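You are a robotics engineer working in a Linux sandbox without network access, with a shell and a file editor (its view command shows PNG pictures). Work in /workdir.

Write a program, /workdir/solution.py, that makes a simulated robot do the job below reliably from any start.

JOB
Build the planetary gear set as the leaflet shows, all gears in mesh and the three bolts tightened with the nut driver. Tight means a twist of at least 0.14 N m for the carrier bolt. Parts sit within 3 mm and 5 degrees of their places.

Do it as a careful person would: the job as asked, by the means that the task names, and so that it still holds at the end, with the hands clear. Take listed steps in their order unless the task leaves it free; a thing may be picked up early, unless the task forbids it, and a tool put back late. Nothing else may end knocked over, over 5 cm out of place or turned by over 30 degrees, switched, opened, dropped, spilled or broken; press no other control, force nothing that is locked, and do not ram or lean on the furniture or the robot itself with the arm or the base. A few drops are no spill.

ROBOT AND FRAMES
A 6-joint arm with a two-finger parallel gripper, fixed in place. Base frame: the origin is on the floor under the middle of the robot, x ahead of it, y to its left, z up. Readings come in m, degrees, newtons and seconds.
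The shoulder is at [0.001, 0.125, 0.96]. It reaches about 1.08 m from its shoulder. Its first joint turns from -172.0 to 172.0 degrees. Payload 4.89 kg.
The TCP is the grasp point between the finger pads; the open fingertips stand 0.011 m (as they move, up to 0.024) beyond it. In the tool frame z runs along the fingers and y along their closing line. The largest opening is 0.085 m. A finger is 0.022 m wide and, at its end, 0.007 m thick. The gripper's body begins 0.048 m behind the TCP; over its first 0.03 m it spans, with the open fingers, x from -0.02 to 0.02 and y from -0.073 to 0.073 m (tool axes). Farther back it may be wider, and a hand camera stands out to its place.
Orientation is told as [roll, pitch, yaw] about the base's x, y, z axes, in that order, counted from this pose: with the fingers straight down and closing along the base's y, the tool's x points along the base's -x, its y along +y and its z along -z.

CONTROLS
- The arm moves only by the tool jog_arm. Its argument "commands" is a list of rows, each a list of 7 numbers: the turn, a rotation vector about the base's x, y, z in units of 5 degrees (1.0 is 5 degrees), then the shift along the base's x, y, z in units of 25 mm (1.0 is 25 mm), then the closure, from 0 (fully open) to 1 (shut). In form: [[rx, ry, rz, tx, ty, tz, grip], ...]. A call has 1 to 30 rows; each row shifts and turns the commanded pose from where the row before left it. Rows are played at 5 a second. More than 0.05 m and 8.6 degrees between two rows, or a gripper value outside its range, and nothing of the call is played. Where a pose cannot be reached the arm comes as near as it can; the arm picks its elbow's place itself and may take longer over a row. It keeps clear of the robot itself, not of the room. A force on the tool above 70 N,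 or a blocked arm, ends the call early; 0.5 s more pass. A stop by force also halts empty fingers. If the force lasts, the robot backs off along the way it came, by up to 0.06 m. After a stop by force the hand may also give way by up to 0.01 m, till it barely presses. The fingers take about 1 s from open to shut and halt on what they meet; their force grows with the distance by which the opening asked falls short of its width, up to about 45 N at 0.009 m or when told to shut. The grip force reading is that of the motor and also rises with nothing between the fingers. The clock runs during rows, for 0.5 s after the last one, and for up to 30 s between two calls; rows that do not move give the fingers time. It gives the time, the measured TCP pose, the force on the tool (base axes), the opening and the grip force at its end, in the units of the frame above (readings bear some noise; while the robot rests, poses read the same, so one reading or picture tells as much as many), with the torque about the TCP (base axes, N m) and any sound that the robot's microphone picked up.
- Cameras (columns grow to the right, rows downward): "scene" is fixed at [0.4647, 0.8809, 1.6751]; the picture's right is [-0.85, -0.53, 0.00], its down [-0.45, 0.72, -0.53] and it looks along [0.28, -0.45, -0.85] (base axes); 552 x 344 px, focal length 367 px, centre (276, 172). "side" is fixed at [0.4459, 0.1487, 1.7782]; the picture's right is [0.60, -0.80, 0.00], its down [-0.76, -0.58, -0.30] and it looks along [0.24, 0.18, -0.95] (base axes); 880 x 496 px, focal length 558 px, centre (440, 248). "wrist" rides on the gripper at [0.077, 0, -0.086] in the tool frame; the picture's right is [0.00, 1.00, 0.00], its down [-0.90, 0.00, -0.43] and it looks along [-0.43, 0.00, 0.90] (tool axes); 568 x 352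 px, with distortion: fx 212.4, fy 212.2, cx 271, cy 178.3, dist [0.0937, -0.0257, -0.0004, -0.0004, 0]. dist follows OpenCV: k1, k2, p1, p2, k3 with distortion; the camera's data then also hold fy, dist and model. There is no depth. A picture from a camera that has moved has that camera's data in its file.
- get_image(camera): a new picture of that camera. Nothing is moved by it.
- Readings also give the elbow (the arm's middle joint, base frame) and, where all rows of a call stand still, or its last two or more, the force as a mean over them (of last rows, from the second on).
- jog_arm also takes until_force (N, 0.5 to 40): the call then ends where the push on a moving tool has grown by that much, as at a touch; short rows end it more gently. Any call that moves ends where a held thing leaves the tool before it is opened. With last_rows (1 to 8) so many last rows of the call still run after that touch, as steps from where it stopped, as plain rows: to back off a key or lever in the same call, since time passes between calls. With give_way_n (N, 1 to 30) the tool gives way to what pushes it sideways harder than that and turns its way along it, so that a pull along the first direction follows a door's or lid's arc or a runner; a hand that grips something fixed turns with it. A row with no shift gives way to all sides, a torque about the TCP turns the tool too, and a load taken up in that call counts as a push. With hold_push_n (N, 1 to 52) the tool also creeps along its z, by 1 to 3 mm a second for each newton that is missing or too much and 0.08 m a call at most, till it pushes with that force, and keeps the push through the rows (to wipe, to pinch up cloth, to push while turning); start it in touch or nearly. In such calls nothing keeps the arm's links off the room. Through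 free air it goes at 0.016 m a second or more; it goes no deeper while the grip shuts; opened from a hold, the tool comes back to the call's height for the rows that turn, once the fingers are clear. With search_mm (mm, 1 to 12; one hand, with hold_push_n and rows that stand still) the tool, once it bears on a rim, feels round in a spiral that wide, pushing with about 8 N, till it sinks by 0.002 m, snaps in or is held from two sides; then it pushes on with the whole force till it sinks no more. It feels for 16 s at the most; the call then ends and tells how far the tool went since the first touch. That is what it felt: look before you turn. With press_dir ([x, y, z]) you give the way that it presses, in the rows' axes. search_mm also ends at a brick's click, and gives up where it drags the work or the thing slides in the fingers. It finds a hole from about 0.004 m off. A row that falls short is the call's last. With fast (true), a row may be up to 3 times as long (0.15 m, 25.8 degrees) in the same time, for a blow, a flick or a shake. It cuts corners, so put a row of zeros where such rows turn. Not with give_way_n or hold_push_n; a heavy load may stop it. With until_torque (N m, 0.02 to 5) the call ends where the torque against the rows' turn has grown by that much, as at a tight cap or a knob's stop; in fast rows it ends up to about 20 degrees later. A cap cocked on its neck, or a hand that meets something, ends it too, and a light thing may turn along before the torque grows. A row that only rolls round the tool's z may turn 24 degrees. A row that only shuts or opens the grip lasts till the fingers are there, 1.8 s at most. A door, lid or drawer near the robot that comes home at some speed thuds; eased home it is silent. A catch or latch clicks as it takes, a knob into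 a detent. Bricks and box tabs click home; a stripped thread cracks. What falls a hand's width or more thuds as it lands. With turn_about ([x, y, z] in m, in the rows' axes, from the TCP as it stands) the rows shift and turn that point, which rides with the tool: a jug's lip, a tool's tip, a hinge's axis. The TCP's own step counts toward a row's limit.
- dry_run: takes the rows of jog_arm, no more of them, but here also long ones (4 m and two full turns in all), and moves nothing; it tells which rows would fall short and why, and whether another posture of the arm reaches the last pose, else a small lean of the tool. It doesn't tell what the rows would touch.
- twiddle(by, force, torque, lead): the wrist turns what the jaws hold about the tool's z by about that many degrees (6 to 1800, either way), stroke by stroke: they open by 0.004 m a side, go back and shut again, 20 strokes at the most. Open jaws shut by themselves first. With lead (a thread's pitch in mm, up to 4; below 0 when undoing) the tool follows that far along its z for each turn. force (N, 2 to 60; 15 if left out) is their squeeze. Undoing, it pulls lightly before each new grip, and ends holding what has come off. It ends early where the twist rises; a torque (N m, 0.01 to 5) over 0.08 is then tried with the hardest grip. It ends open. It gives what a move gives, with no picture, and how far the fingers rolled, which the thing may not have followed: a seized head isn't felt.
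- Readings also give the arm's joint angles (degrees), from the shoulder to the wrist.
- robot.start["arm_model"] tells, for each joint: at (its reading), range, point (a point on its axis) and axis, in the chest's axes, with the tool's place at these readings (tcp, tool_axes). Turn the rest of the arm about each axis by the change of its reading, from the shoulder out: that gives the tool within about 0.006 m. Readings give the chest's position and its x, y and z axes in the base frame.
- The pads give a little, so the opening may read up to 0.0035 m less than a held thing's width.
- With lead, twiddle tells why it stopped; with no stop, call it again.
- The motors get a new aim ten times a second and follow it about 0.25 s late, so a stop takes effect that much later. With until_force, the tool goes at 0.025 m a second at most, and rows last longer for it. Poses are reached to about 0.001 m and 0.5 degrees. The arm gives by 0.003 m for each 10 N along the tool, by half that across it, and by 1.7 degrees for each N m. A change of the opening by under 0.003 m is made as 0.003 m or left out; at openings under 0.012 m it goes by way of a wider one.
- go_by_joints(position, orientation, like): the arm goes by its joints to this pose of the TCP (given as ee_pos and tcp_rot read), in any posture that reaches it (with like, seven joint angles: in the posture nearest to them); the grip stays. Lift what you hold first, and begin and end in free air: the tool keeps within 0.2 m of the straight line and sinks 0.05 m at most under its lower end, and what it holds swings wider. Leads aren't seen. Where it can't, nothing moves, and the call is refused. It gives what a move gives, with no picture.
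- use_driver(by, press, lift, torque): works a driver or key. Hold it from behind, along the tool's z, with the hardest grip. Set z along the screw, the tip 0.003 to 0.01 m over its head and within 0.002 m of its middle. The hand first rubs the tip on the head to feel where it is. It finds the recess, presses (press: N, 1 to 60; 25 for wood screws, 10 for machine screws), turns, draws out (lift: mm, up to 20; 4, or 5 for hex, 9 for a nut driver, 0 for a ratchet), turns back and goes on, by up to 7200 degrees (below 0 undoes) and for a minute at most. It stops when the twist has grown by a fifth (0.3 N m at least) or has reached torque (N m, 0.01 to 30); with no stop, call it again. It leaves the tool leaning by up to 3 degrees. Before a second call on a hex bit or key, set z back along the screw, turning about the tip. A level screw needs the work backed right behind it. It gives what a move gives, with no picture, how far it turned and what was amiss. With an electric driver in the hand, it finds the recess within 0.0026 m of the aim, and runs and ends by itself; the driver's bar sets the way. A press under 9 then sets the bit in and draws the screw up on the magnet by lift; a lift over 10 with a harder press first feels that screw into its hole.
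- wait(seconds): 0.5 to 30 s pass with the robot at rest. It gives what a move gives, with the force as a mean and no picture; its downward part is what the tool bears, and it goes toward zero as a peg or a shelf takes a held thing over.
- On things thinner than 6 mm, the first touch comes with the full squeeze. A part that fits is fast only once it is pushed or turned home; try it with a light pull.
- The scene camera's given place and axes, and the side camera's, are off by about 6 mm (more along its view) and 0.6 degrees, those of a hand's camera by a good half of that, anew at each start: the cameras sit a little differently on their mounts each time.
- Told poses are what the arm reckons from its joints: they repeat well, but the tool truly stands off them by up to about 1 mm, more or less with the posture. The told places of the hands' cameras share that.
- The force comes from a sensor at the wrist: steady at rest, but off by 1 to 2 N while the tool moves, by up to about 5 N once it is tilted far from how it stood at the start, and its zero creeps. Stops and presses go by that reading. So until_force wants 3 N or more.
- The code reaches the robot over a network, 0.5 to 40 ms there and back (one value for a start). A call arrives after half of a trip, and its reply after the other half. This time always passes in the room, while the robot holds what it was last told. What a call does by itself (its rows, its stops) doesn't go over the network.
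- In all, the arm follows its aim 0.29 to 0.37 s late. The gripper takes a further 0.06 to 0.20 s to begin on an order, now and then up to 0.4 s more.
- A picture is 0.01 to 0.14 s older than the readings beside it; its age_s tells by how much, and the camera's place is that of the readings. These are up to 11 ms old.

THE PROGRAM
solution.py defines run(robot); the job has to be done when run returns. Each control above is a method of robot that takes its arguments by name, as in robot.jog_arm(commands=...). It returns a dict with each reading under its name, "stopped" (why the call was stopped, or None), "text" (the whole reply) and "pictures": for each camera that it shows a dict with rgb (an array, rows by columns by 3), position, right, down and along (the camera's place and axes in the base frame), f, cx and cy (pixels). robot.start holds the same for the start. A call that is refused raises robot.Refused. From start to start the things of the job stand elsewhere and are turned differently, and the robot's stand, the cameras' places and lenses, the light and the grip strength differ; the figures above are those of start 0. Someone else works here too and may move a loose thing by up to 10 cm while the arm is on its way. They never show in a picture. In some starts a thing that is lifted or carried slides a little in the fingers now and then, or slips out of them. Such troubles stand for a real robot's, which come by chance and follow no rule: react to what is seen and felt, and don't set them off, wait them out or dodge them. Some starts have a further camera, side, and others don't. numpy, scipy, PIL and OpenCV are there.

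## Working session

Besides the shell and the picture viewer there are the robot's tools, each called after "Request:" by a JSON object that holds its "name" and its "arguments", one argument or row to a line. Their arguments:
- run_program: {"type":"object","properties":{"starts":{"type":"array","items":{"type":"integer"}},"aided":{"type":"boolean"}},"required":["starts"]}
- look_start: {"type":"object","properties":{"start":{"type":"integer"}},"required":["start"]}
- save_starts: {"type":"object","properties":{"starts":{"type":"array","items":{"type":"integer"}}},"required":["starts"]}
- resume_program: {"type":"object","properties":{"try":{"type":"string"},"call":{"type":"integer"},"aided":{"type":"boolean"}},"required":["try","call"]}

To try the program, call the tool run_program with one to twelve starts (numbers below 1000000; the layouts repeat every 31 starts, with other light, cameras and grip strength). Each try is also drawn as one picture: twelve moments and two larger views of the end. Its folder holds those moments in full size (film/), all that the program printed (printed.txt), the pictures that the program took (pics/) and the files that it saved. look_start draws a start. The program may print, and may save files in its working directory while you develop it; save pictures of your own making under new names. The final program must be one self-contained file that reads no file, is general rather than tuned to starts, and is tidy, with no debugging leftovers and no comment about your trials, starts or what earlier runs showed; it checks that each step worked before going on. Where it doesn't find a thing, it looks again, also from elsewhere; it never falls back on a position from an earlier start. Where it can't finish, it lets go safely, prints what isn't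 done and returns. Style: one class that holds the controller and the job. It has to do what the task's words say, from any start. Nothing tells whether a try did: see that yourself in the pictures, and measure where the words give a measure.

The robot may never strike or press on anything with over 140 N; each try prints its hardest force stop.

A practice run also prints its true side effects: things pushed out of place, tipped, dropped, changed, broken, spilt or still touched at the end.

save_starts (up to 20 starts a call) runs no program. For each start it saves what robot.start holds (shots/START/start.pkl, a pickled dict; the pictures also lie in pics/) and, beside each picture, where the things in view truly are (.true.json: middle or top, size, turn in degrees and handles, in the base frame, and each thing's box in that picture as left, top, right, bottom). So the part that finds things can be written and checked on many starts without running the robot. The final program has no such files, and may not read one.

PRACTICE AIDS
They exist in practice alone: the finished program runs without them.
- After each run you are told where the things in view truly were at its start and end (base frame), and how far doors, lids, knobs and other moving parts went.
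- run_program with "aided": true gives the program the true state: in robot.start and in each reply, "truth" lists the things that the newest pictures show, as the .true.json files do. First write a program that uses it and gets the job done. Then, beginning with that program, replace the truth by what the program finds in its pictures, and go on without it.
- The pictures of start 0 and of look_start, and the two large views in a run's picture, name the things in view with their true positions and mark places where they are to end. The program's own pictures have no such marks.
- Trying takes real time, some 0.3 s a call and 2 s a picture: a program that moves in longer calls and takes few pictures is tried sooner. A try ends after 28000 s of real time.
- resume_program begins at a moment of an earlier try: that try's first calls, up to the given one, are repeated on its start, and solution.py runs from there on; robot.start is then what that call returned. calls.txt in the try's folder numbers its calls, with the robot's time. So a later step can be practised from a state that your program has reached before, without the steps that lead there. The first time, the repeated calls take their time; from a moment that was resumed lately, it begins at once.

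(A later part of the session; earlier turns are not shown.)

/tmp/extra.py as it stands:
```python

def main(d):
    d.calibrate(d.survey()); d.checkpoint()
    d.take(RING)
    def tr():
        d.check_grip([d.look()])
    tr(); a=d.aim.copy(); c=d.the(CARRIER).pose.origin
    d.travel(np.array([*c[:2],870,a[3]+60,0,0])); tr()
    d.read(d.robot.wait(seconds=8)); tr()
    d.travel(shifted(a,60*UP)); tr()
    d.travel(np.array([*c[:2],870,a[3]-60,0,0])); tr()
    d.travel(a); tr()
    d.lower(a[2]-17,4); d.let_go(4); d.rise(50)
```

```bash
cd /workdir && ls && wc -l src/*.py dev/*.py && cat mk.sh && cat src/a_*.py src/b_*.py
```

```text
dev
lib0.py
mk.sh
pics
runs
shots
show_truth.py
solution.py
src
start0
summ.py
   94 src/a_geometry.py
  122 src/b_parts.py
  219 src/c_vision.py
  187 src/d_survey.py
  156 src/e_robot.py
   70 src/f_grasps.py
  622 src/g_builder.py
   33 dev/base0.py
   48 dev/base1.py
   38 dev/geofit.py
   69 dev/meas.py
   27 dev/off.py
   41 dev/replay.py
   22 dev/tsurvey.py
    7 dev/va.py
  133 dev/wrap.py
 1888 total
#!/bin/bash
# mk.sh final | dev [extra.py]
cd /workdir
python3 - "$@" <<'PY'
import sys,glob
src='\n'.join(open(f).read().strip('\n')+'\n\n' for f in sorted(glob.glob('src/*.py'))).rstrip('\n')+'\n'
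if sys.argv[1]=='dev':
    src+=open('dev/wrap.py').read()
    if len(sys.argv)>2: src+=open(sys.argv[2]).read()
compile(src,'solution.py','exec'); open('solution.py','w').write(src)
PY
"""Builds the planetary gear set of the leaflet with a six-joint arm and its wrist camera.

Lengths are in millimetres and angles in degrees.  A hand pose is the array
[x, y, z, yaw, pitch, roll] of the TCP; a positive pitch lifts the camera over the fingers.
A part's pose is its origin, in the middle of its underside, and its axes.
"""
import functools
import itertools
from types import SimpleNamespace as Record

import cv2
import numpy as np
from scipy import ndimage, optimize
from scipy.spatial.transform import Rotation

ORIGIN = np.zeros(3)
UP = np.array([0.0, 0.0, 1.0])
YAW = np.array([0.0, 0.0, 0.0, 1.0, 0.0, 0.0])
FINGERS_DOWN = np.diag([-1.0, 1.0, -1.0])
NOMINAL_BENCH_HEIGHT = 740.0


# ---------------------------------------------------------------- geometry

def changed(record, **fields):
    return Record(**{**vars(record), **fields})


def wrap(angle, period=360.0):
    return (angle + period / 2) % period - period / 2


def heading(angle):
    """Level unit vectors at these angles about the vertical."""
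    angle = np.radians(angle)
    return np.stack([np.cos(angle), np.sin(angle), np.zeros_like(angle)], axis=-1)


def bearing(vector):
    return np.degrees(np.arctan2(vector[..., 1], vector[..., 0]))


def unit(vector):
    return vector / np.maximum(np.linalg.norm(vector, axis=-1, keepdims=True), 1e-9)


def level_gap(first, second):
    return np.linalg.norm(np.asarray(first)[..., :2] - np.asarray(second)[..., :2], axis=-1)


def turned(yaw=0.0, pitch=0.0, roll=0.0):
    return Rotation.from_euler("xyz", [roll, pitch, yaw], degrees=True).as_matrix()


def frame(origin, axes=None):
    return Record(origin=np.array(origin, float), axes=np.eye(3) if axes is None else axes)


def hand_frame(hand):
    return frame(hand[:3], turned(*hand[3:]) @ FINGERS_DOWN)


def to_world(pose, points):
    return np.asarray(points, float) @ pose.axes.T + pose.origin


def compose(outer, inner):
    return frame(to_world(outer, inner.origin), outer.axes @ inner.axes)


def relative(outer, pose):
    return frame((pose.origin - outer.origin) @ outer.axes, outer.axes.T @ pose.axes)


def nudged(pose, change, pivot=None):
    """A pose shifted by the first three numbers and turned by the last three, about a pivot or its origin."""
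    turn, pivot = Rotation.from_rotvec(change[3:], degrees=True).as_matrix(), pose.origin if pivot is None else pivot
    return frame(pivot + turn @ (pose.origin - pivot) + change[:3], turn @ pose.axes)


def spin_of(pose):
    return float(bearing(pose.axes[:, 0]))


def lean_of(pose):
    return float(np.degrees(np.arccos(np.clip(pose.axes[2, 2], -1, 1))))


def corners(xs, ys, zs):
    return np.array(list(itertools.product(xs, ys, zs)), float)


def circle(radius, z=0.0, count=24):
    return radius * heading(np.arange(count) * 360.0 / count) + z * UP

# ---------------------------------------------------------------- the parts

def solid(radius, bottom, top, weight=1.0, at=ORIGIN, inner=0.0):
    """A cylinder, or with an inner radius a tube; weight is the trust put in its outline."""
    normals = circle(1.0, count=int(np.clip(4 * radius, 16, 80)))
    return Record(middle=at, rim=at + radius * normals, normals=normals, radius=radius, inner=inner,
                  bottom=bottom, top=top, weight=weight, dark=False)


def face(radius, z, weight=1.0, at=ORIGIN):
    """A circular edge on an upper face."""
    return solid(radius, None, z, weight, at)


def bore(radius, z, weight=1.0, at=ORIGIN):
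    """The mouth of a hole, which is darker than its surroundings."""
    return changed(face(radius, z, weight, at), dark=True)


def slab(length, width, top, weight=1.0, at=ORIGIN):
    """A box, of which only the upper edges are looked for."""
    normals = np.repeat(heading(np.arange(4) * 90.0), 16, axis=0)
    along = np.tile(np.linspace(-1, 1, 16), 4)[:, None] * np.cross(UP, normals)
    return Record(middle=at, rim=at + (normals + along) * [length / 2, width / 2, 0], normals=normals,
                  radius=None, inner=0.0, bottom=0.0, top=top, weight=weight, dark=False)


def placed(shape, pose, weight=1.0):
    """The pieces of an upright shape, moved to a pose within another part."""
    lift, level = pose.origin[2], frame(pose.origin * [1, 1, 0], pose.axes)
    return [changed(piece, middle=to_world(level, piece.middle), rim=to_world(level, piece.rim),
                    normals=piece.normals @ pose.axes.T, top=piece.top + lift, weight=piece.weight * weight,
                    bottom=None if piece.bottom is None else piece.bottom + lift) for piece in shape]


def bodies(shape, pose):
    """The solid pieces of a shape as convex sets of points; a wide tube comes in sectors."""
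    sets = []
    for piece in (piece for piece in shape if piece.bottom is not None):
        rims = [piece.rim]
        if piece.inner > 30:
            walls = np.stack([piece.rim, piece.middle + piece.inner * piece.normals], axis=1)
            rims = [np.roll(walls, -first, axis=0)[:5:2].reshape(-1, 3) for first in range(0, len(walls), 4)]
        sets += [to_world(pose, np.vstack([rim + piece.bottom * UP, rim + piece.top * UP])) for rim in rims]
    return sets


def kind_of(name, count, radius, height, shape, **more):
    """A kind of thing.

    period: the turn after which it looks the same, if it is not round.
    colour, band: the colour map in which the survey finds it, between these radii.
    grip: the width that the fingers take, the height of the contact and that of the fingertips.
    side_grip: for a part that may lie on its side, the height from which the fingers take it then.
    """
    traits = dict(period=None, colour="steel", band=(0, radius), grip=None, teeth=None, side_grip=None)
    return Record(name=name, count=count, radius=radius, height=height, shape=shape, **{**traits, **more})


PINS = 41.25 * heading(np.array([0.0, 120.0, 240.0]))
POSTS = 42.0 * heading(np.array([60.0, 180.0, 300.0]))
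CARRIER_FLOOR, GEAR_SEAT, POST_TOP, PIN_TOP = 10.0, 12.0, 31.0, 35.0
BLOCK_TOP, PEG_TOP, RACK_TOP = 9.0, 18.0, 29.0
PEGS = corners((-72, -24, 24, 72), (27,), (0,))
RACK_HOLES = corners((18, 48, 78), (-29,), (0,))
SHANK_LENGTH, THREAD_LENGTH, THREAD_PITCH, TIGHT_TIP = 16.0, 6.0, 1.0, 20.0
SOCKET_SEAT, SOCKET_DEPTH = 32.0, 8.0
RING_WALL = 62.2

CARRIER = kind_of("carrier", 1, 71, PIN_TOP, [
    solid(71, 0, CARRIER_FLOOR, 0), face(70.6, CARRIER_FLOOR, 0.5), solid(5, 0, 24, 0), face(4.75, 24.6),
    *(piece for at in PINS for piece in (solid(5.8, 0, PIN_TOP - 1, 0, at), face(5.85, PIN_TOP - 1, 1, at))),
    *(piece for at in POSTS for piece in (solid(7, 0, POST_TOP, 0, at), face(7, POST_TOP, 0.5, at),
                                          bore(3.1, POST_TOP, 1, at)))], period=120)
WASHER = kind_of("bronze washer", 4, 15, 2, [solid(15, 0, 2, inner=6.8), face(6.8, 2, 0.3)],
                 colour="bronze", grip=(30, 1, -2.5))
NEEDLE = kind_of("needle bearing", 3, 9, 18, [solid(9, 0, 18, inner=6.2), bore(6.2, 18)],
                 colour="brass", grip=(18, 11, 4), side_grip=10.5)
PLANET = kind_of("planet gear", 3, 21, 18, [solid(21, 0, 18, 0, inner=9.4), bore(9.4, 18), face(15.6, 18, 0.3)],
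                 grip=(41.5, 11, 4), teeth=Record(count=15, radii=(17.8,), z=18))
SUN = kind_of("sun gear", 1, 24.5, 56, [solid(24.5, 0, 18, 0), solid(10, 18, 56), solid(11, 38, 52, 0)],
              grip=(22.4, 46, 36), teeth=Record(count=18, radii=(21.5,), z=18))
RING = kind_of("ring gear", 1, 68, 33, [solid(68, 0, 33, inner=65), solid(65, 0, 18, 0, inner=57.5), face(65, 33)],
               colour="dark", band=(58, 69), grip=(11.5, 9, 0.6), teeth=Record(count=48, radii=(59.5, 61), z=18))
PLATE = kind_of("carrier plate", 1, 53, 20, [
    solid(53, 0, 5), solid(17, 5, 20, 0.5, inner=11.3), bore(11.3, 20),
    *(face(6.2, 5, 1, at) for at in PINS), *(bore(3.3, 5, 1, at) for at in POSTS)], period=120, grip=(34, 13, 7))
THRUST = kind_of("thrust bearing", 1, 21, 10, [solid(21, 0, 10, inner=11.2), face(11.2, 10)], grip=(42, 6, 2))
BOLT = kind_of("bolt", 3, 6.5, 25, [solid(2.5, 0, SHANK_LENGTH), solid(6.5, SHANK_LENGTH, 17), solid(5.4, 17, 25)],
               colour="brass", band=(0, 9), grip=(10, 22, 18.5), side_grip=19.5)
BOLT_HEAD = BOLT.shape[1:]
DRIVER = kind_of("nut driver", 1, 15, 109, [
    solid(7, 5, 30, 0), solid(3, 30, 52, 0), solid(15, 63, 102), solid(13, 102, 111, 0), face(13, 111)],
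    colour="blue", grip=(30, 88, 68))
STAND = kind_of("driver's stand", 1, 34, 27, [slab(55, 55, 27), bore(8.5, 27, 2)], period=90)
BLOCK = kind_of("wooden block", 1, 56, RACK_TOP, [
    slab(210, 110, BLOCK_TOP), slab(94, 30, RACK_TOP, 0.3, RACK_HOLES[1]),
    *(solid(10, 0, PEG_TOP, 0, at) for at in PEGS), *(bore(3.6, RACK_TOP, 2, at) for at in RACK_HOLES)],
    period=360, colour="wood")


def assembly_shape(fitted, weight=0.5):
    """The carrier with the parts that are fitted to it."""
    return CARRIER.shape + [piece for part in fitted for piece in placed(part.kind.shape, part.seat, weight)]


def middle_of(thing):
    return to_world(thing.pose, thing.kind.height / 2 * UP)


def resting_poses(kind, spot):
    """The ways in which a thing can rest on a spot of a level surface."""
    spins = np.arange(0, kind.period, 6) if kind.period else (0,)
    poses = [] if kind is BOLT else [frame(spot, turned(spin)) for spin in spins]
    if kind is BOLT:
        poses.append(frame(spot + kind.height * UP, turned(pitch=180)))
    if kind.side_grip:
        for direction in np.arange(0, 360 if kind is BOLT else 180, 15):
            axes = turned(direction, 90)
            poses.append(frame(spot + kind.radius * UP - kind.height / 2 * axes[:, 2], axes))
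    return poses
```

```bash
cd /workdir && cat src/e_*.py src/f_*.py
```

```text
# ---------------------------------------------------------------- the arm and the room that it needs

SHOULDER = np.array([60.0, 0.0, 960.0])
UPPER_ARM, FOREARM, WRIST_OFFSET, WRIST_LINK, TOOL_LENGTH, LINK_RADIUS = 425.0, 392.0, 134.0, 100.0, 242.0, 58.0
FULL_OPENING, PAD_WIDTH = 85.0, 22.0
MARGINS = (2, 4, 8, 14, 22)


def arm_at(hand):
    """How far the arm is stretched at a hand pose, the angles of its end joints and the middles of its links."""
    tool = hand_frame(hand)
    wrist = tool.origin - TOOL_LENGTH * tool.axes[:, 2]
    swing = bearing(wrist - SHOULDER) - np.degrees(np.arcsin(WRIST_OFFSET / max(level_gap(wrist, SHOULDER), WRIST_OFFSET)))
    side = heading(swing + 90)
    link = unit(np.cross(tool.axes[:, 2], side))
    end = wrist - WRIST_LINK * link - WRIST_OFFSET * side
    span = np.linalg.norm(end - SHOULDER)
    inward = unit(SHOULDER - end)
    bend = np.arccos(np.clip((FOREARM ** 2 + span ** 2 - UPPER_ARM ** 2) / (2 * FOREARM * span), -1, 1))
    forearm = np.cos(bend) * inward + np.sin(bend) * np.cross(side, inward)
    links = np.vstack([np.linspace(wrist, wrist - WRIST_LINK * link, 3), end + 0.5 * WRIST_OFFSET * side,
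                       np.linspace(end, end + 250 * forearm, 6), wrist + 50 * tool.axes[:, 2]])
    return Record(span=span, swing=swing, twist=bearing(-link @ tool.axes * [1, -1, 1]), links=links)


def reachable(hand, reserve=4.0):
    arm = arm_at(hand)
    return 230 < arm.span < UPPER_ARM + FOREARM - reserve and abs(arm.twist) < 172 - 2 * reserve and abs(arm.swing) < 165


def unwound(hand):
    """The same hand pose, with the yaw at which the last joint takes it."""
    arm = arm_at(hand)
    yaw = arm.swing - arm.twist
    return np.array([*hand[:3], yaw + wrap(hand[3] - yaw), *hand[4:]])


def hand_at(pose):
    """The hand pose of a tool frame."""
    angles = Rotation.from_matrix(pose.axes @ FINGERS_DOWN).as_euler("xyz", degrees=True)
    return unwound(np.concatenate([pose.origin, angles[::-1]]))


def hand_holding(grip, pose):
    """The hand pose that brings a part to a pose, given the part's pose in the tool frame."""
    return hand_at(compose(pose, relative(grip, frame(ORIGIN))))


def shifted(hand, shift):
    return hand + np.concatenate([shift, np.zeros(3)])


def fingertip(opening):
    """How far the fingertips stand beyond the TCP; they swing on an arc."""
    return float(np.interp(opening, [0, 13, 26, 38, 51, 68, 85], [23.8, 24.1, 23.6, 22.5, 20.6, 16.7, 10.9]))


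def loft(first, second, counts):
    """Points that fill the body between two rectangles, each given as (x from, x to, y from, y to, z)."""
    layers = np.linspace(first, second, counts[2])
    return np.vstack([corners(np.linspace(*row[:2], counts[0]), np.linspace(*row[2:4], counts[1]), row[4:]) for row in layers])


@functools.lru_cache(maxsize=None)
def gripper(opening):
    """The fingers and the rest of the hand as convex sets of points in the tool frame."""
    tip, half = fingertip(opening), opening / 2
    knuckle = (-15, 15, half, half + 23, tip - 40)
    joint = (-21, 21, max(half - 12, 0), half + 35, tip - 58)
    finger = [loft((-11, 11, half, half + 7, tip), (-11, 11, half, half + 8, tip - 40), (6, 3, 9)),
              loft((-8, 8, half + 1, half + 11, tip - 8), knuckle, (4, 3, 7))]
    linkage = [loft(knuckle, joint, (4, 4, 3)), loft(joint, (-21, 21, 0, half + 35, -78), (4, 6, 4))]
    sides = np.array([[1, 1, 1], [1, -1, 1]])
    return Record(
        fingers=[side * points for side in sides for points in finger],
        linkage=[side * points for side in sides for points in linkage],
        body=np.vstack([*(circle(41, z, 20) for z in range(-85, -190, -13)),
                        loft((-54, -35, -20, 20, -83), (-54, -35, -20, 20, -128), (2, 4, 4)),
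                        loft((62, 90, -14, 14, -80), (72, 100, -14, 14, -115), (3, 3, 4))]))


def relief_of(chart, surroundings, things):
    """The heights of everything on the bench, widened by each of the margins and by the arm's radius."""
    heights = surroundings.copy()
    solids = [points for thing in things for points in bodies(thing.shape, thing.pose)]
    for points in sorted(solids, key=lambda points: points[:, 2].max()):
        cv2.fillConvexPoly(heights, cv2.convexHull(cells_of(chart, points)), float(points[:, 2].max()))
    heights = np.maximum(heights, surroundings)
    sizes = [2 * int(margin / chart.cell) + 1 for margin in (*MARGINS, LINK_RADIUS)]
    return Record(chart=chart, layers=[cv2.dilate(heights, cv2.getStructuringElement(cv2.MORPH_ELLIPSE, (size, size)))
                                       for size in sizes])


def lift_needed(relief, hand, opening, level, load=()):
    """How far a hand, with the points of its load, has to rise to keep the margin of this level."""
    tool, parts = hand_frame(hand), gripper(round(opening))
    groups = [(to_world(tool, np.vstack([*parts.fingers, *load])), level),
              (to_world(tool, np.vstack([*parts.linkage, parts.body])) - 4 * UP, min(level + 2, len(MARGINS) - 1)),
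              (arm_at(hand).links - LINK_RADIUS * UP, -1)]
    return max((look_up(relief.chart, relief.layers[layer], points) - points[:, 2]).max() for points, layer in groups)


def margin_at(relief, hand, opening):
    """The widest margin that a hand keeps on its way down to a pose, or 0 if it can't get there."""
    margin = 0
    if reachable(hand) and reachable(shifted(hand, 60 * UP)):
        for level, width in enumerate(MARGINS[:-1]):
            if lift_needed(relief, hand, opening, level) > 0:
                break
            margin = width
    return margin


def crowding(thing, hand, opening):
    """A measure of how near the hand comes to the round pieces of a thing; a touch counts as 1."""
    parts = gripper(round(opening))
    points = to_world(relative(thing.pose, hand_frame(hand)), np.vstack([*parts.fingers, *parts.linkage, parts.body]))
    total = 0.0
    for piece in (piece for piece in thing.shape if piece.bottom is not None and piece.radius):
        radii = level_gap(points, piece.middle)
        total += np.exp(-np.max([radii - piece.radius, piece.inner - radii, points[:, 2] - piece.top], axis=0).min() / 3)
    return total


def pad_chord(drop, pitch):
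    """Where a level line, at a height above a pad's lowest corner, enters and leaves the pad."""
    tilt = np.radians(max(abs(pitch), 1e-3))
    behind = drop * np.tan(tilt)
    return -behind, min(drop / np.tan(tilt), PAD_WIDTH / np.cos(tilt) - behind)


def pinching(point, drop, width, yaw, pitch):
    """The hand pose at which the pads meet on a point, with their lowest corners a drop below it."""
    side = 1 if pitch >= 0 else -1
    corner = point - drop * UP + side * np.mean(pad_chord(drop, pitch)) * heading(yaw)
    origin = corner - turned(yaw, pitch) @ FINGERS_DOWN @ [-side * PAD_WIDTH / 2, 0, fingertip(width)]
    return unwound(np.array([*origin, yaw, pitch, 0.0]))


def path_between(start, goal, height_needed):
    """Hand poses that lead from one to another over everything in between, or None."""
    middle = (start + goal) / 2
    inward = unit((SHOULDER - middle[:3]) * [1, 1, 0])
    for bulge in (0, 60, 140, 240):
        length = level_gap(start, goal) + 2 * bulge
        shares = np.linspace(0, 1, 2 + int(max(length / 30, np.linalg.norm(goal[3:] - start[3:]) / 7.5)))[:, None]
        path = start + shares * (goal - start)
        path[:, :3] += bulge * np.sin(np.pi * shares) * inward
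        heights = np.array([max(hand[2], height_needed(hand)) for hand in path])
        steps = np.abs(np.arange(len(path))[:, None] - np.arange(len(path)))
        path[:, 2] = (heights - 15 * np.maximum(steps - 1, 0)).max(axis=1)
        twists = [arm_at(hand).twist for hand in path]
        if all(reachable(hand, 0) for hand in path) and np.abs(np.diff(twists)).max() < 90:
            return path
    return None

# ---------------------------------------------------------------- ways to take a part

FIT, RAISE, MOVE = "fit", "raise", "move"


def grasp_of(thing, purpose, cost, point, drop, yaw, pitch, width=None):
    """A way to take a thing: to fit it, to raise it upright or only to move it to a better place."""
    width = width or thing.kind.grip[0]
    hand = pinching(point, drop, width, yaw, pitch)
    cost += 0.02 * abs(wrap(yaw - bearing(point - SHOULDER))) + 0.5 * (pitch < 0)
    return Record(purpose=purpose, cost=cost, point=point, hand=hand, width=width)


def upright_grasps(thing, floor):
    kind, spin = thing.kind, spin_of(thing.pose)
    _, contact, tips = kind.grip
    point = to_world(thing.pose, contact * UP)
    drop = min(contact - tips, point[2] - floor - 0.3)
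    for yaw in spin + np.arange(0, 360, 12):
        if kind is RING:
            yield from (grasp_of(thing, purpose, cost, point + RING_WALL * heading(yaw + turn), drop, yaw, pitch)
                        for turn in (90, -90) for purpose, cost, pitch in ((FIT, 0, 0), (MOVE, 200, 20), (MOVE, 200, -20)))
            continue
        for pitch in (0, 8, -8, 16, -16, 25, -25, 33, -33, 40, -40, 46):
            direct = abs(pitch) < (20 if kind is WASHER else 1)
            yield grasp_of(thing, FIT if direct else MOVE, abs(pitch) + 200 * (not direct), point,
                           drop if direct else min(drop + 2, point[2] - floor - 1, contact - 6.5 * (kind is PLATE)), yaw, pitch)


def inverted_grasps(thing, floor):
    point = to_world(thing.pose, 21 * UP)
    for yaw, pitch in itertools.product(np.arange(0, 360, 12), (0, 15, -15, 30, -30, 42)):
        yield grasp_of(thing, MOVE, 200 + abs(pitch), point, point[2] - floor - 1, yaw, pitch)


def side_grasps(thing, floor):
    kind, ends = thing.kind, [thing.pose]
    if kind is NEEDLE:
        ends.append(compose(thing.pose, frame(kind.height * UP, turned(pitch=180))))
    for pose in ends:
        yaw = bearing(pose.axes[:, 2])
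        depth = min(to_world(pose, kind.side_grip * UP)[2] - floor - 1, kind.radius - 1)
        ways = [(RAISE, 160 - pitch, 0, pitch) for pitch in (60, 53, 46)]
        ways += [(MOVE, 200 + abs(pitch) + abs(wrap(turn, 180)), turn, pitch)
                 for turn in (0, 15, -15, 30, -30, 180, 165, 195, 150, 210) for pitch in (0, 15, -15, 28, -28, 38, -38, 45)]
        for (purpose, cost, turn, pitch), drop in itertools.product(ways, (depth, depth - 2)):
            behind, ahead = pad_chord(drop, pitch)
            point = to_world(pose, (kind.side_grip + (ahead - behind) / 2 - 0.2 * abs(wrap(turn, 180))) * UP)
            grasp = grasp_of(thing, purpose, cost + 3 * (depth - drop), point, drop, yaw + turn, pitch)
            yield changed(grasp, pose=pose)
        for turn, pitch in itertools.product((90, 100, 80, -90, -100, -80), (0, 15, -15, 28, -28, 38, -38, 45)):
            yield grasp_of(thing, MOVE, 250 + abs(pitch) + 2 * abs(abs(turn) - 90), middle_of(thing), depth,
                           yaw + turn, pitch, kind.height)


def best_grasp(thing, floor, relief):
    """The cheapest way to take a thing that keeps clear of all else, or None."""
    lean = lean_of(thing.pose)
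    ways = upright_grasps if lean < 45 else side_grasps if lean < 135 else inverted_grasps
    best = None
    for grasp in sorted(ways(thing, floor), key=lambda grasp: grasp.cost):
        if best and grasp.cost >= best.cost:
            break
        for play, penalty in ((12, 0), (6, 8)):
            margin = margin_at(relief, grasp.hand, grasp.width + play)
            cost = grasp.cost + penalty + {2: 12, 4: 5, 8: 1, 14: 0}.get(margin, np.inf)
            if cost < (best.cost if best else np.inf):
                best = Record(**{"pose": thing.pose, **vars(grasp), "cost": cost, "opening": grasp.width + play})
    return best
```

```bash
cd /workdir && sed -n 1,330p src/g_builder.py
```

```text
# ---------------------------------------------------------------- the controller and the job

FINAL_TWIST = 0.24
DRIVER_PUSH, GIVE_PER_NEWTON = 12.0, 0.45


class GearSetBuilder:
    """Drives the robot through the leaflet's steps.  A step that goes wrong raises RuntimeError and is tried anew."""

    def __init__(self, robot):
        self.robot = robot
        self.read(robot.start)
        self.aim = self.hand.copy()
        self.closure = 0.0
        self.mount = np.zeros(6)
        self.bench = NOMINAL_BENCH_HEIGHT
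        self.chart = chart_of((-1200, -1200), (1260, 1200), 10)
        self.surroundings = np.full(self.chart.size, self.bench, np.float32)
        self.inland = None
        self.things = []
        self.fitted = []
        self.held = None
        self.surveys = 0
        self.done = 0

    # ------------------------------------------------------------ moving

    def read(self, reply):
        self.reply = reply
        self.hand = unwound(np.concatenate([1000 * np.asarray(reply["ee_pos"]), reply["tcp_rot"][::-1]]))
        self.opening = 1000 * reply["opening"]

    def play(self, path, **options):
        """Plays a row for each hand pose of a path; tells whether the hand got to its end."""
        rows = []
        for hand in path:
            turn = Rotation.from_matrix(turned(*hand[3:]) @ turned(*self.aim[3:]).T).as_rotvec(degrees=True)
            rows.append([*map(float, turn / 5), *map(float, (hand[:3] - self.aim[:3]) / 25), self.closure])
            self.aim = hand.copy()
        for first in range(0, len(rows), 30):
            self.read(self.robot.jog_arm(commands=rows[first:first + 30], **options))
            if self.held and self.opening < self.held.width - 3.6:
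                self.aim, lost, self.held = self.hand.copy(), self.held, None
                raise RuntimeError(f"the {lost.kind.name} slipped out of the fingers")
            if self.reply["stopped"] or "out of reach" in self.reply["text"]:
                self.aim = self.hand.copy()
                return False
        return True

    def line(self, start, goal, step=30.0):
        count = int(max(np.linalg.norm(goal[:3] - start[:3]) / step, np.linalg.norm(goal[3:] - start[3:]) / 7.5)) + 1
        return list(np.linspace(start, goal, count + 1)[1:])

    def follow(self, path):
        """Follows a path through free air, and takes out the drift between the aim and the hand."""
        if not self.play([*path, path[-1]]):
            raise RuntimeError("the arm was stopped on its way")
        drift = np.concatenate([self.hand[:3] - self.aim[:3], wrap(self.hand[3:] - self.aim[3:])])
        self.aim += 0.6 * drift * (np.abs(drift) > 0.4)

    def move(self, goal, step=30.0):
        self.follow(self.line(self.aim, goal, step))

    def rise(self, height):
        self.move(shifted(self.aim, height * UP), 15)

    def lower(self, height, force=5.0):
        """Lowers the hand to a height or to a touch, and tells how far above that height it ends."""
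        goal = np.array([*self.aim[:2], height, *self.aim[3:]])
        if not self.play(self.line(self.aim, goal, 3), until_force=force):
            self.aim = np.array([*goal[:2], self.hand[2], *goal[3:]])
        return self.hand[2] - height

    def load(self):
        """The points of what the hand holds, in the tool frame."""
        return bodies(self.held.kind.shape, self.held.grip) if self.held else []

    def relief(self, without=None):
        return relief_of(self.chart, self.surroundings, [thing for thing in self.things if thing is not without])

    def travel(self, goal):
        """Takes the hand over everything on the bench to a pose in free air."""
        relief, load, start = self.relief(), self.load(), self.aim
        opening = min(self.opening, FULL_OPENING)
        lowest = np.vstack([*gripper(round(opening)).fingers, *load])

        def height_needed(hand):
            over_parts = self.bench + SUN.height - to_world(hand_frame(hand), lowest)[:, 2].min()
            away = min(level_gap(hand, start), level_gap(hand, goal)) > 70
            return hand[2] + 8 + max(lift_needed(relief, hand, opening, 3, load), over_parts if away else -np.inf)

        path = path_between(start, unwound(goal), height_needed)
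        if path is None:
            raise RuntimeError("there is no way for the arm to a pose")
        end = np.array([*goal[:3], *path[-1][3:]])
        self.follow(self.line(start, path[0], 20) + list(path) + self.line(path[-1], end, 20))

    def open_to(self, opening):
        self.closure = float(np.clip(1 - opening / FULL_OPENING, 0, 1))
        self.play([self.aim])

    def let_go(self, play=6.0):
        width, self.held = self.held.width, None
        self.open_to(width + play)

    # ------------------------------------------------------------ looking

    def look(self):
        """A view of the wrist camera, in which the gripper hides what lies behind it."""
        picture = self.robot.get_image(camera="wrist")["pictures"]["wrist"]
        tool, parts = hand_frame(self.hand), gripper(round(self.opening))
        view = hidden(make_view(picture, self.mount), [to_world(tool, points) for points in parts.fingers + parts.linkage])
        return changed(view, tool=tool)

    def past_load(self, view):
        """A view in which the held part hides what lies behind it."""
        return hidden(view, [to_world(view.tool, points) for points in self.load()])

    def look_from(self, hand):
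        """A view from a pose, or from as much higher as keeps the hand clear."""
        lift = lift_needed(self.relief(), hand, self.opening, 2, self.load())
        self.travel(shifted(hand, max(lift + 5, 0) * UP))
        return self.look()

    def beside(self, hand):
        """A second pose from which to see what lies under a hand pose."""
        relief = self.relief()
        ahead, left = heading(hand[3]), heading(hand[3] + 90)
        poses = [shifted(hand, shift + 10 * UP) for shift in (60 * ahead, 50 * left, -50 * left, -45 * ahead)]
        poses = [pose for pose in poses if reachable(pose) and reachable(shifted(pose, 40 * UP))] or [shifted(hand, 25 * UP)]
        return min(poses, key=lambda pose: max(lift_needed(relief, pose, self.opening, 2, self.load()), 15))

    def viewpoints(self, views):
        """Hand poses, high over the bench as far as these views show it, that see all of it."""
        wide = chart_of((-1200, -1200), (1260, 1200), 10)
        bench = wide.points[bare_bench(views, wide, self.bench)]
        if len(bench) == 0:
            raise RuntimeError("the bench is not in sight")
        from_walls = depth_within(wide, area_of(wide, np.vstack([bench, SHOULDER])))
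        from_bench = depth_within(wide, ~area_of(wide, bench))
        poses = []
        for radius, step, pitch in ((500, 20, 10), (790, -13, 0)):
            for yaw in np.arange(-150, 150, abs(step))[::np.sign(step)] + (self.surveys * 0.4 * step) % abs(step):
                point = SHOULDER * [1, 1, 0] + radius * heading(yaw) + (self.bench + 230) * UP
                if look_up(wide, from_walls, point) > 70 and look_up(wide, from_bench, point) < 40:
                    poses.append(np.array([*point, yaw, pitch, 0.0]))
        return poses, bench

    def survey(self):
        """Looks over the whole bench and notes where everything is."""
        if not self.held:
            self.open_to(FULL_OPENING)
        scene, views, visited = make_view(self.robot.start["pictures"]["scene"], np.zeros(6)), [], []
        for _ in range(3):
            poses, bench = self.viewpoints([scene] + views)
            for pose in poses:
                if not any(np.allclose(pose, other) for other in visited):
                    self.travel(pose)
                    views.append(self.past_load(self.look()))
                    visited.append(pose)
        self.surveys += 1
        self.chart = chart_of(bench.min(axis=0) - 80, bench.max(axis=0) + 80, 2.0)
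        self.take_stock(views)
        return views

    def take_stock(self, views):
        """Finds the things in the views, and takes all else that isn't bench for an obstacle."""
        chart = self.chart
        self.things = find_things(views, chart, self.bench, self.fitted, [self.held] if self.held else [])
        bare = bare_bench(views, chart, self.bench)
        top = area_of(chart, chart.points[bare])
        floor = area_of(chart, np.vstack([chart.points[bare], SHOULDER])) & ~top
        for thing in self.things:
            reach = 70 if thing.kind is DRIVER else 14
            footprint = area_of(chart, np.vstack(bodies(thing.shape, thing.pose)))
            bare |= depth_within(chart, ~footprint) < reach
        depth = depth_within(chart, ~bare & ~floor)
        bulky = depth_within(chart, depth < 14) < 16
        self.surroundings = (self.bench + bulky * np.interp(depth, [0, 20, 150], [8, 88, 270])).astype(np.float32)
        self.inland = depth_within(chart, top)

    def the(self, kind):
        for thing in self.things:
            if thing.kind is kind:
                return thing
        raise RuntimeError(f"the {kind.name} is not in sight")

    def calibrate(self, far_views):
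        """Finds the camera's true mount and the bench's height by looking at the carrier from all sides."""
        carrier = self.the(CARRIER)
        outward = bearing(carrier.pose.origin - SHOULDER)
        views, poses = [], []
        for turn, pitch, height in ((0, 0, 130), (-120, 20, 90), (-60, 0, 70), (0, -15, 90), (60, 0, 70), (120, 20, 90)):
            hand = np.array([*(carrier.pose.origin + height * UP + pitch * heading(outward + turn)), outward + turn, pitch, 0])
            views.append(self.look_from(hand))
            found = recognise(views[-1:], CARRIER, CARRIER.shape, self.near(carrier), 14)
            if found.score < 0.4:
                raise RuntimeError("the carrier is not where it was seen")
            poses.append(found.pose)
        for view in best_views(far_views, carrier.pose.origin, 2):
            found = recognise([view], CARRIER, CARRIER.shape, self.near(carrier), 14)
            if found.score > 0.5 and level_gap(found.pose.origin, poses[0].origin) < 10:
                views.append(view)
                poses.append(found.pose)
        poses = [refine([view], CARRIER.shape, pose, (5, 5, 5, 2, 2, 2)) for view, pose in zip(views, poses)]
        marks = np.vstack([PINS + PIN_TOP * UP, POSTS + POST_TOP * UP, circle(CARRIER.radius, CARRIER_FLOOR, 4)])
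        mount, pose = fit_mount(views, poses, marks)
        if score_of([mounted(view, mount) for view in views], CARRIER.shape, pose) < 0.5:
            raise RuntimeError("the views of the carrier don't agree")
        self.mount, self.bench = mount, pose.origin[2]
        self.take_stock([mounted(view, mount) for view in far_views])

    @staticmethod
    def near(thing):
        """Guesses of a thing's pose, turned a little either way."""
        turns = (0, 3, -3) if thing.kind.period else (0,)
        return [nudged(thing.pose, np.array([0, 0, 0, 0, 0, turn])) for turn in turns]

    def floor_under(self, thing):
        others = [other for other in self.things if other is not thing]
        return floor_at(middle_of(thing), self.bench, others) if thing.kind.radius < 30 else self.bench

    def measure(self, thing, views):
        """Finds a thing anew in close views; a small one may turn out to be of the other small kind."""
        spot = middle_of(thing)
        spot[2] = self.floor_under(thing)
        if thing.kind.side_grip and thing.shape is not BOLT_HEAD:
            rivals = [recognise(views, kind, kind.shape, resting_poses(kind, spot) + [thing.pose] * (kind is thing.kind), 7)
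                      for kind in (NEEDLE, BOLT)]
        else:
            rivals = [recognise(views, thing.kind, thing.shape, self.near(thing), 8)]
        found = max(rivals, key=lambda rival: rival.score)
        if found.score < (0.3 if thing.kind.side_grip or thing.kind is RING else 0.4):
            raise RuntimeError(f"the {thing.kind.name} is not where it was seen")
        found = settled(views, found, spot[2])
        if found.kind.teeth:
            found.pose = compose(found.pose, frame(ORIGIN, turned(tooth_phase(views, found.pose, found.kind.teeth)[0])))
        vars(thing).update(vars(found), checked=True)

    # ------------------------------------------------------------ taking and setting down

    def plan_grasp(self, thing):
        floor = min(self.floor_under(thing), self.bench + CARRIER_FLOOR)
        grasp = best_grasp(thing, floor + 0.01, self.relief(without=thing))
        if grasp is None:
            raise RuntimeError(f"the fingers can't get at the {thing.kind.name}")
        return grasp

    def approach(self, thing):
        """Brings the open hand over a thing, measures the thing from there and gives the way to take it."""
        grasp = self.plan_grasp(thing)
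        for _ in range(3):
            self.open_to(max(grasp.opening, 50))
            hover = shifted(grasp.hand, 45 * UP)
            poses = [self.beside(hover)]
            if grasp.purpose == RAISE:
                sides = [shifted(hover, side * heading(hover[3] + 90)) for side in (85, -85)]
                poses = [pose for pose in sides if reachable(shifted(pose, 40 * UP))] or poses
            self.measure(thing, [self.look_from(pose) for pose in (*poses, hover)])
            grasp = self.plan_grasp(thing)
            if np.abs(grasp.hand[3:] - hover[3:]).max() < 32 and level_gap(grasp.hand, hover) < 40:
                break
        return grasp

    def pick(self, thing, grasp):
        self.open_to(grasp.opening)
        self.things = [other for other in self.things if other is not thing]
        self.move(np.array([*grasp.hand[:2], self.aim[2], *grasp.hand[3:]]))
        if self.lower(grasp.hand[2]) > 1.5:
            self.rise(40)
            raise RuntimeError(f"the fingers met something beside the {thing.kind.name}")
        self.open_to(0)
        if abs(self.opening + 1 - grasp.width) > 3.5:
            self.open_to(grasp.opening)
            self.rise(40)
            raise RuntimeError(f"the fingers missed the {thing.kind.name}")
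        tool = hand_frame(self.hand)
        grip = relative(tool, grasp.pose)
        grip.origin[1] -= relative(tool, frame(grasp.point)).origin[1]
        pitch = grasp.hand[4]
        if grasp.purpose != MOVE:
            pitch = hand_holding(grip, frame(self.aim[:3]))[4]
        elif lean_of(thing.pose) > 135:
            pitch -= 60 * np.sign(pitch - 1)
        self.held = Record(kind=thing.kind, grip=grip, width=self.opening, purpose=grasp.purpose, release_pitch=pitch)
        self.rise(15)

    def free_spots(self, room):
        """Places of the bench that have some room round them and lie well within reach, the nearest first."""
        relief = self.relief()
        space = np.minimum(depth_within(self.chart, relief.layers[0] < self.bench + 1), self.inland - 30)[::10, ::10]
        points = self.chart.points[::10, ::10] + self.bench * UP
        reach = level_gap(points, SHOULDER)
        usable = (space > room) & (reach > 480) & (reach < 830)
        costs = level_gap(points, self.aim) - 5 * np.minimum(space, room + 45)
        return points[usable][np.argsort(costs[usable])]

    def landing(self, hand):
        """A hand pose, moved up or down until the held part or a finger rests on the bench."""
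        points = to_world(hand_frame(hand), np.vstack([*gripper(round(self.held.width)).fingers, *self.load()]))
        return shifted(hand, (self.bench - points[:, 2].min()) * UP)

    def set_down(self):
        """Sets the held part on a free place from which it can be taken well."""
        kind, grip, pitch, relief = self.held.kind, self.held.grip, self.held.release_pitch, self.relief()
        for spot in self.free_spots(kind.radius + 15)[:120:3]:
            outward = bearing(spot - SHOULDER)
            for yaw in sorted(outward + np.arange(0, 360, 30), key=lambda yaw: abs(wrap(yaw - self.aim[3]))):
                hand = np.array([0, 0, 0, yaw, pitch, 0.0])
                hand = self.landing(unwound(shifted(hand, spot - to_world(compose(hand_frame(hand), grip), kind.height / 2 * UP))))
                thing = Record(kind=kind, shape=kind.shape, pose=compose(hand_frame(hand), grip), score=1, checked=True)
                if margin_at(relief, shifted(hand, UP), self.held.width + 12) < 8:
                    continue
                if 75 < lean_of(thing.pose) < 105:
                    ways = [way for way in side_grasps(thing, self.bench + 0.01) if way.purpose == RAISE]
                    if margin_at(relief, ways[0].hand, 30) < 14:
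                        continue
                self.travel(shifted(hand, 12 * UP))
                self.lower(hand[2] - 2, 4)
                self.let_go(12)
                self.things.append(thing)
                self.rise(35)
                return thing
        raise RuntimeError(f"there is no free place for the {kind.name}")

    def stand_in_rack(self):
        """Stands the held bolt in a free hole of the block's rack."""
        block, depth = self.the(BLOCK), 8
        taken = [middle_of(thing) for thing in self.things if thing is not block]
```

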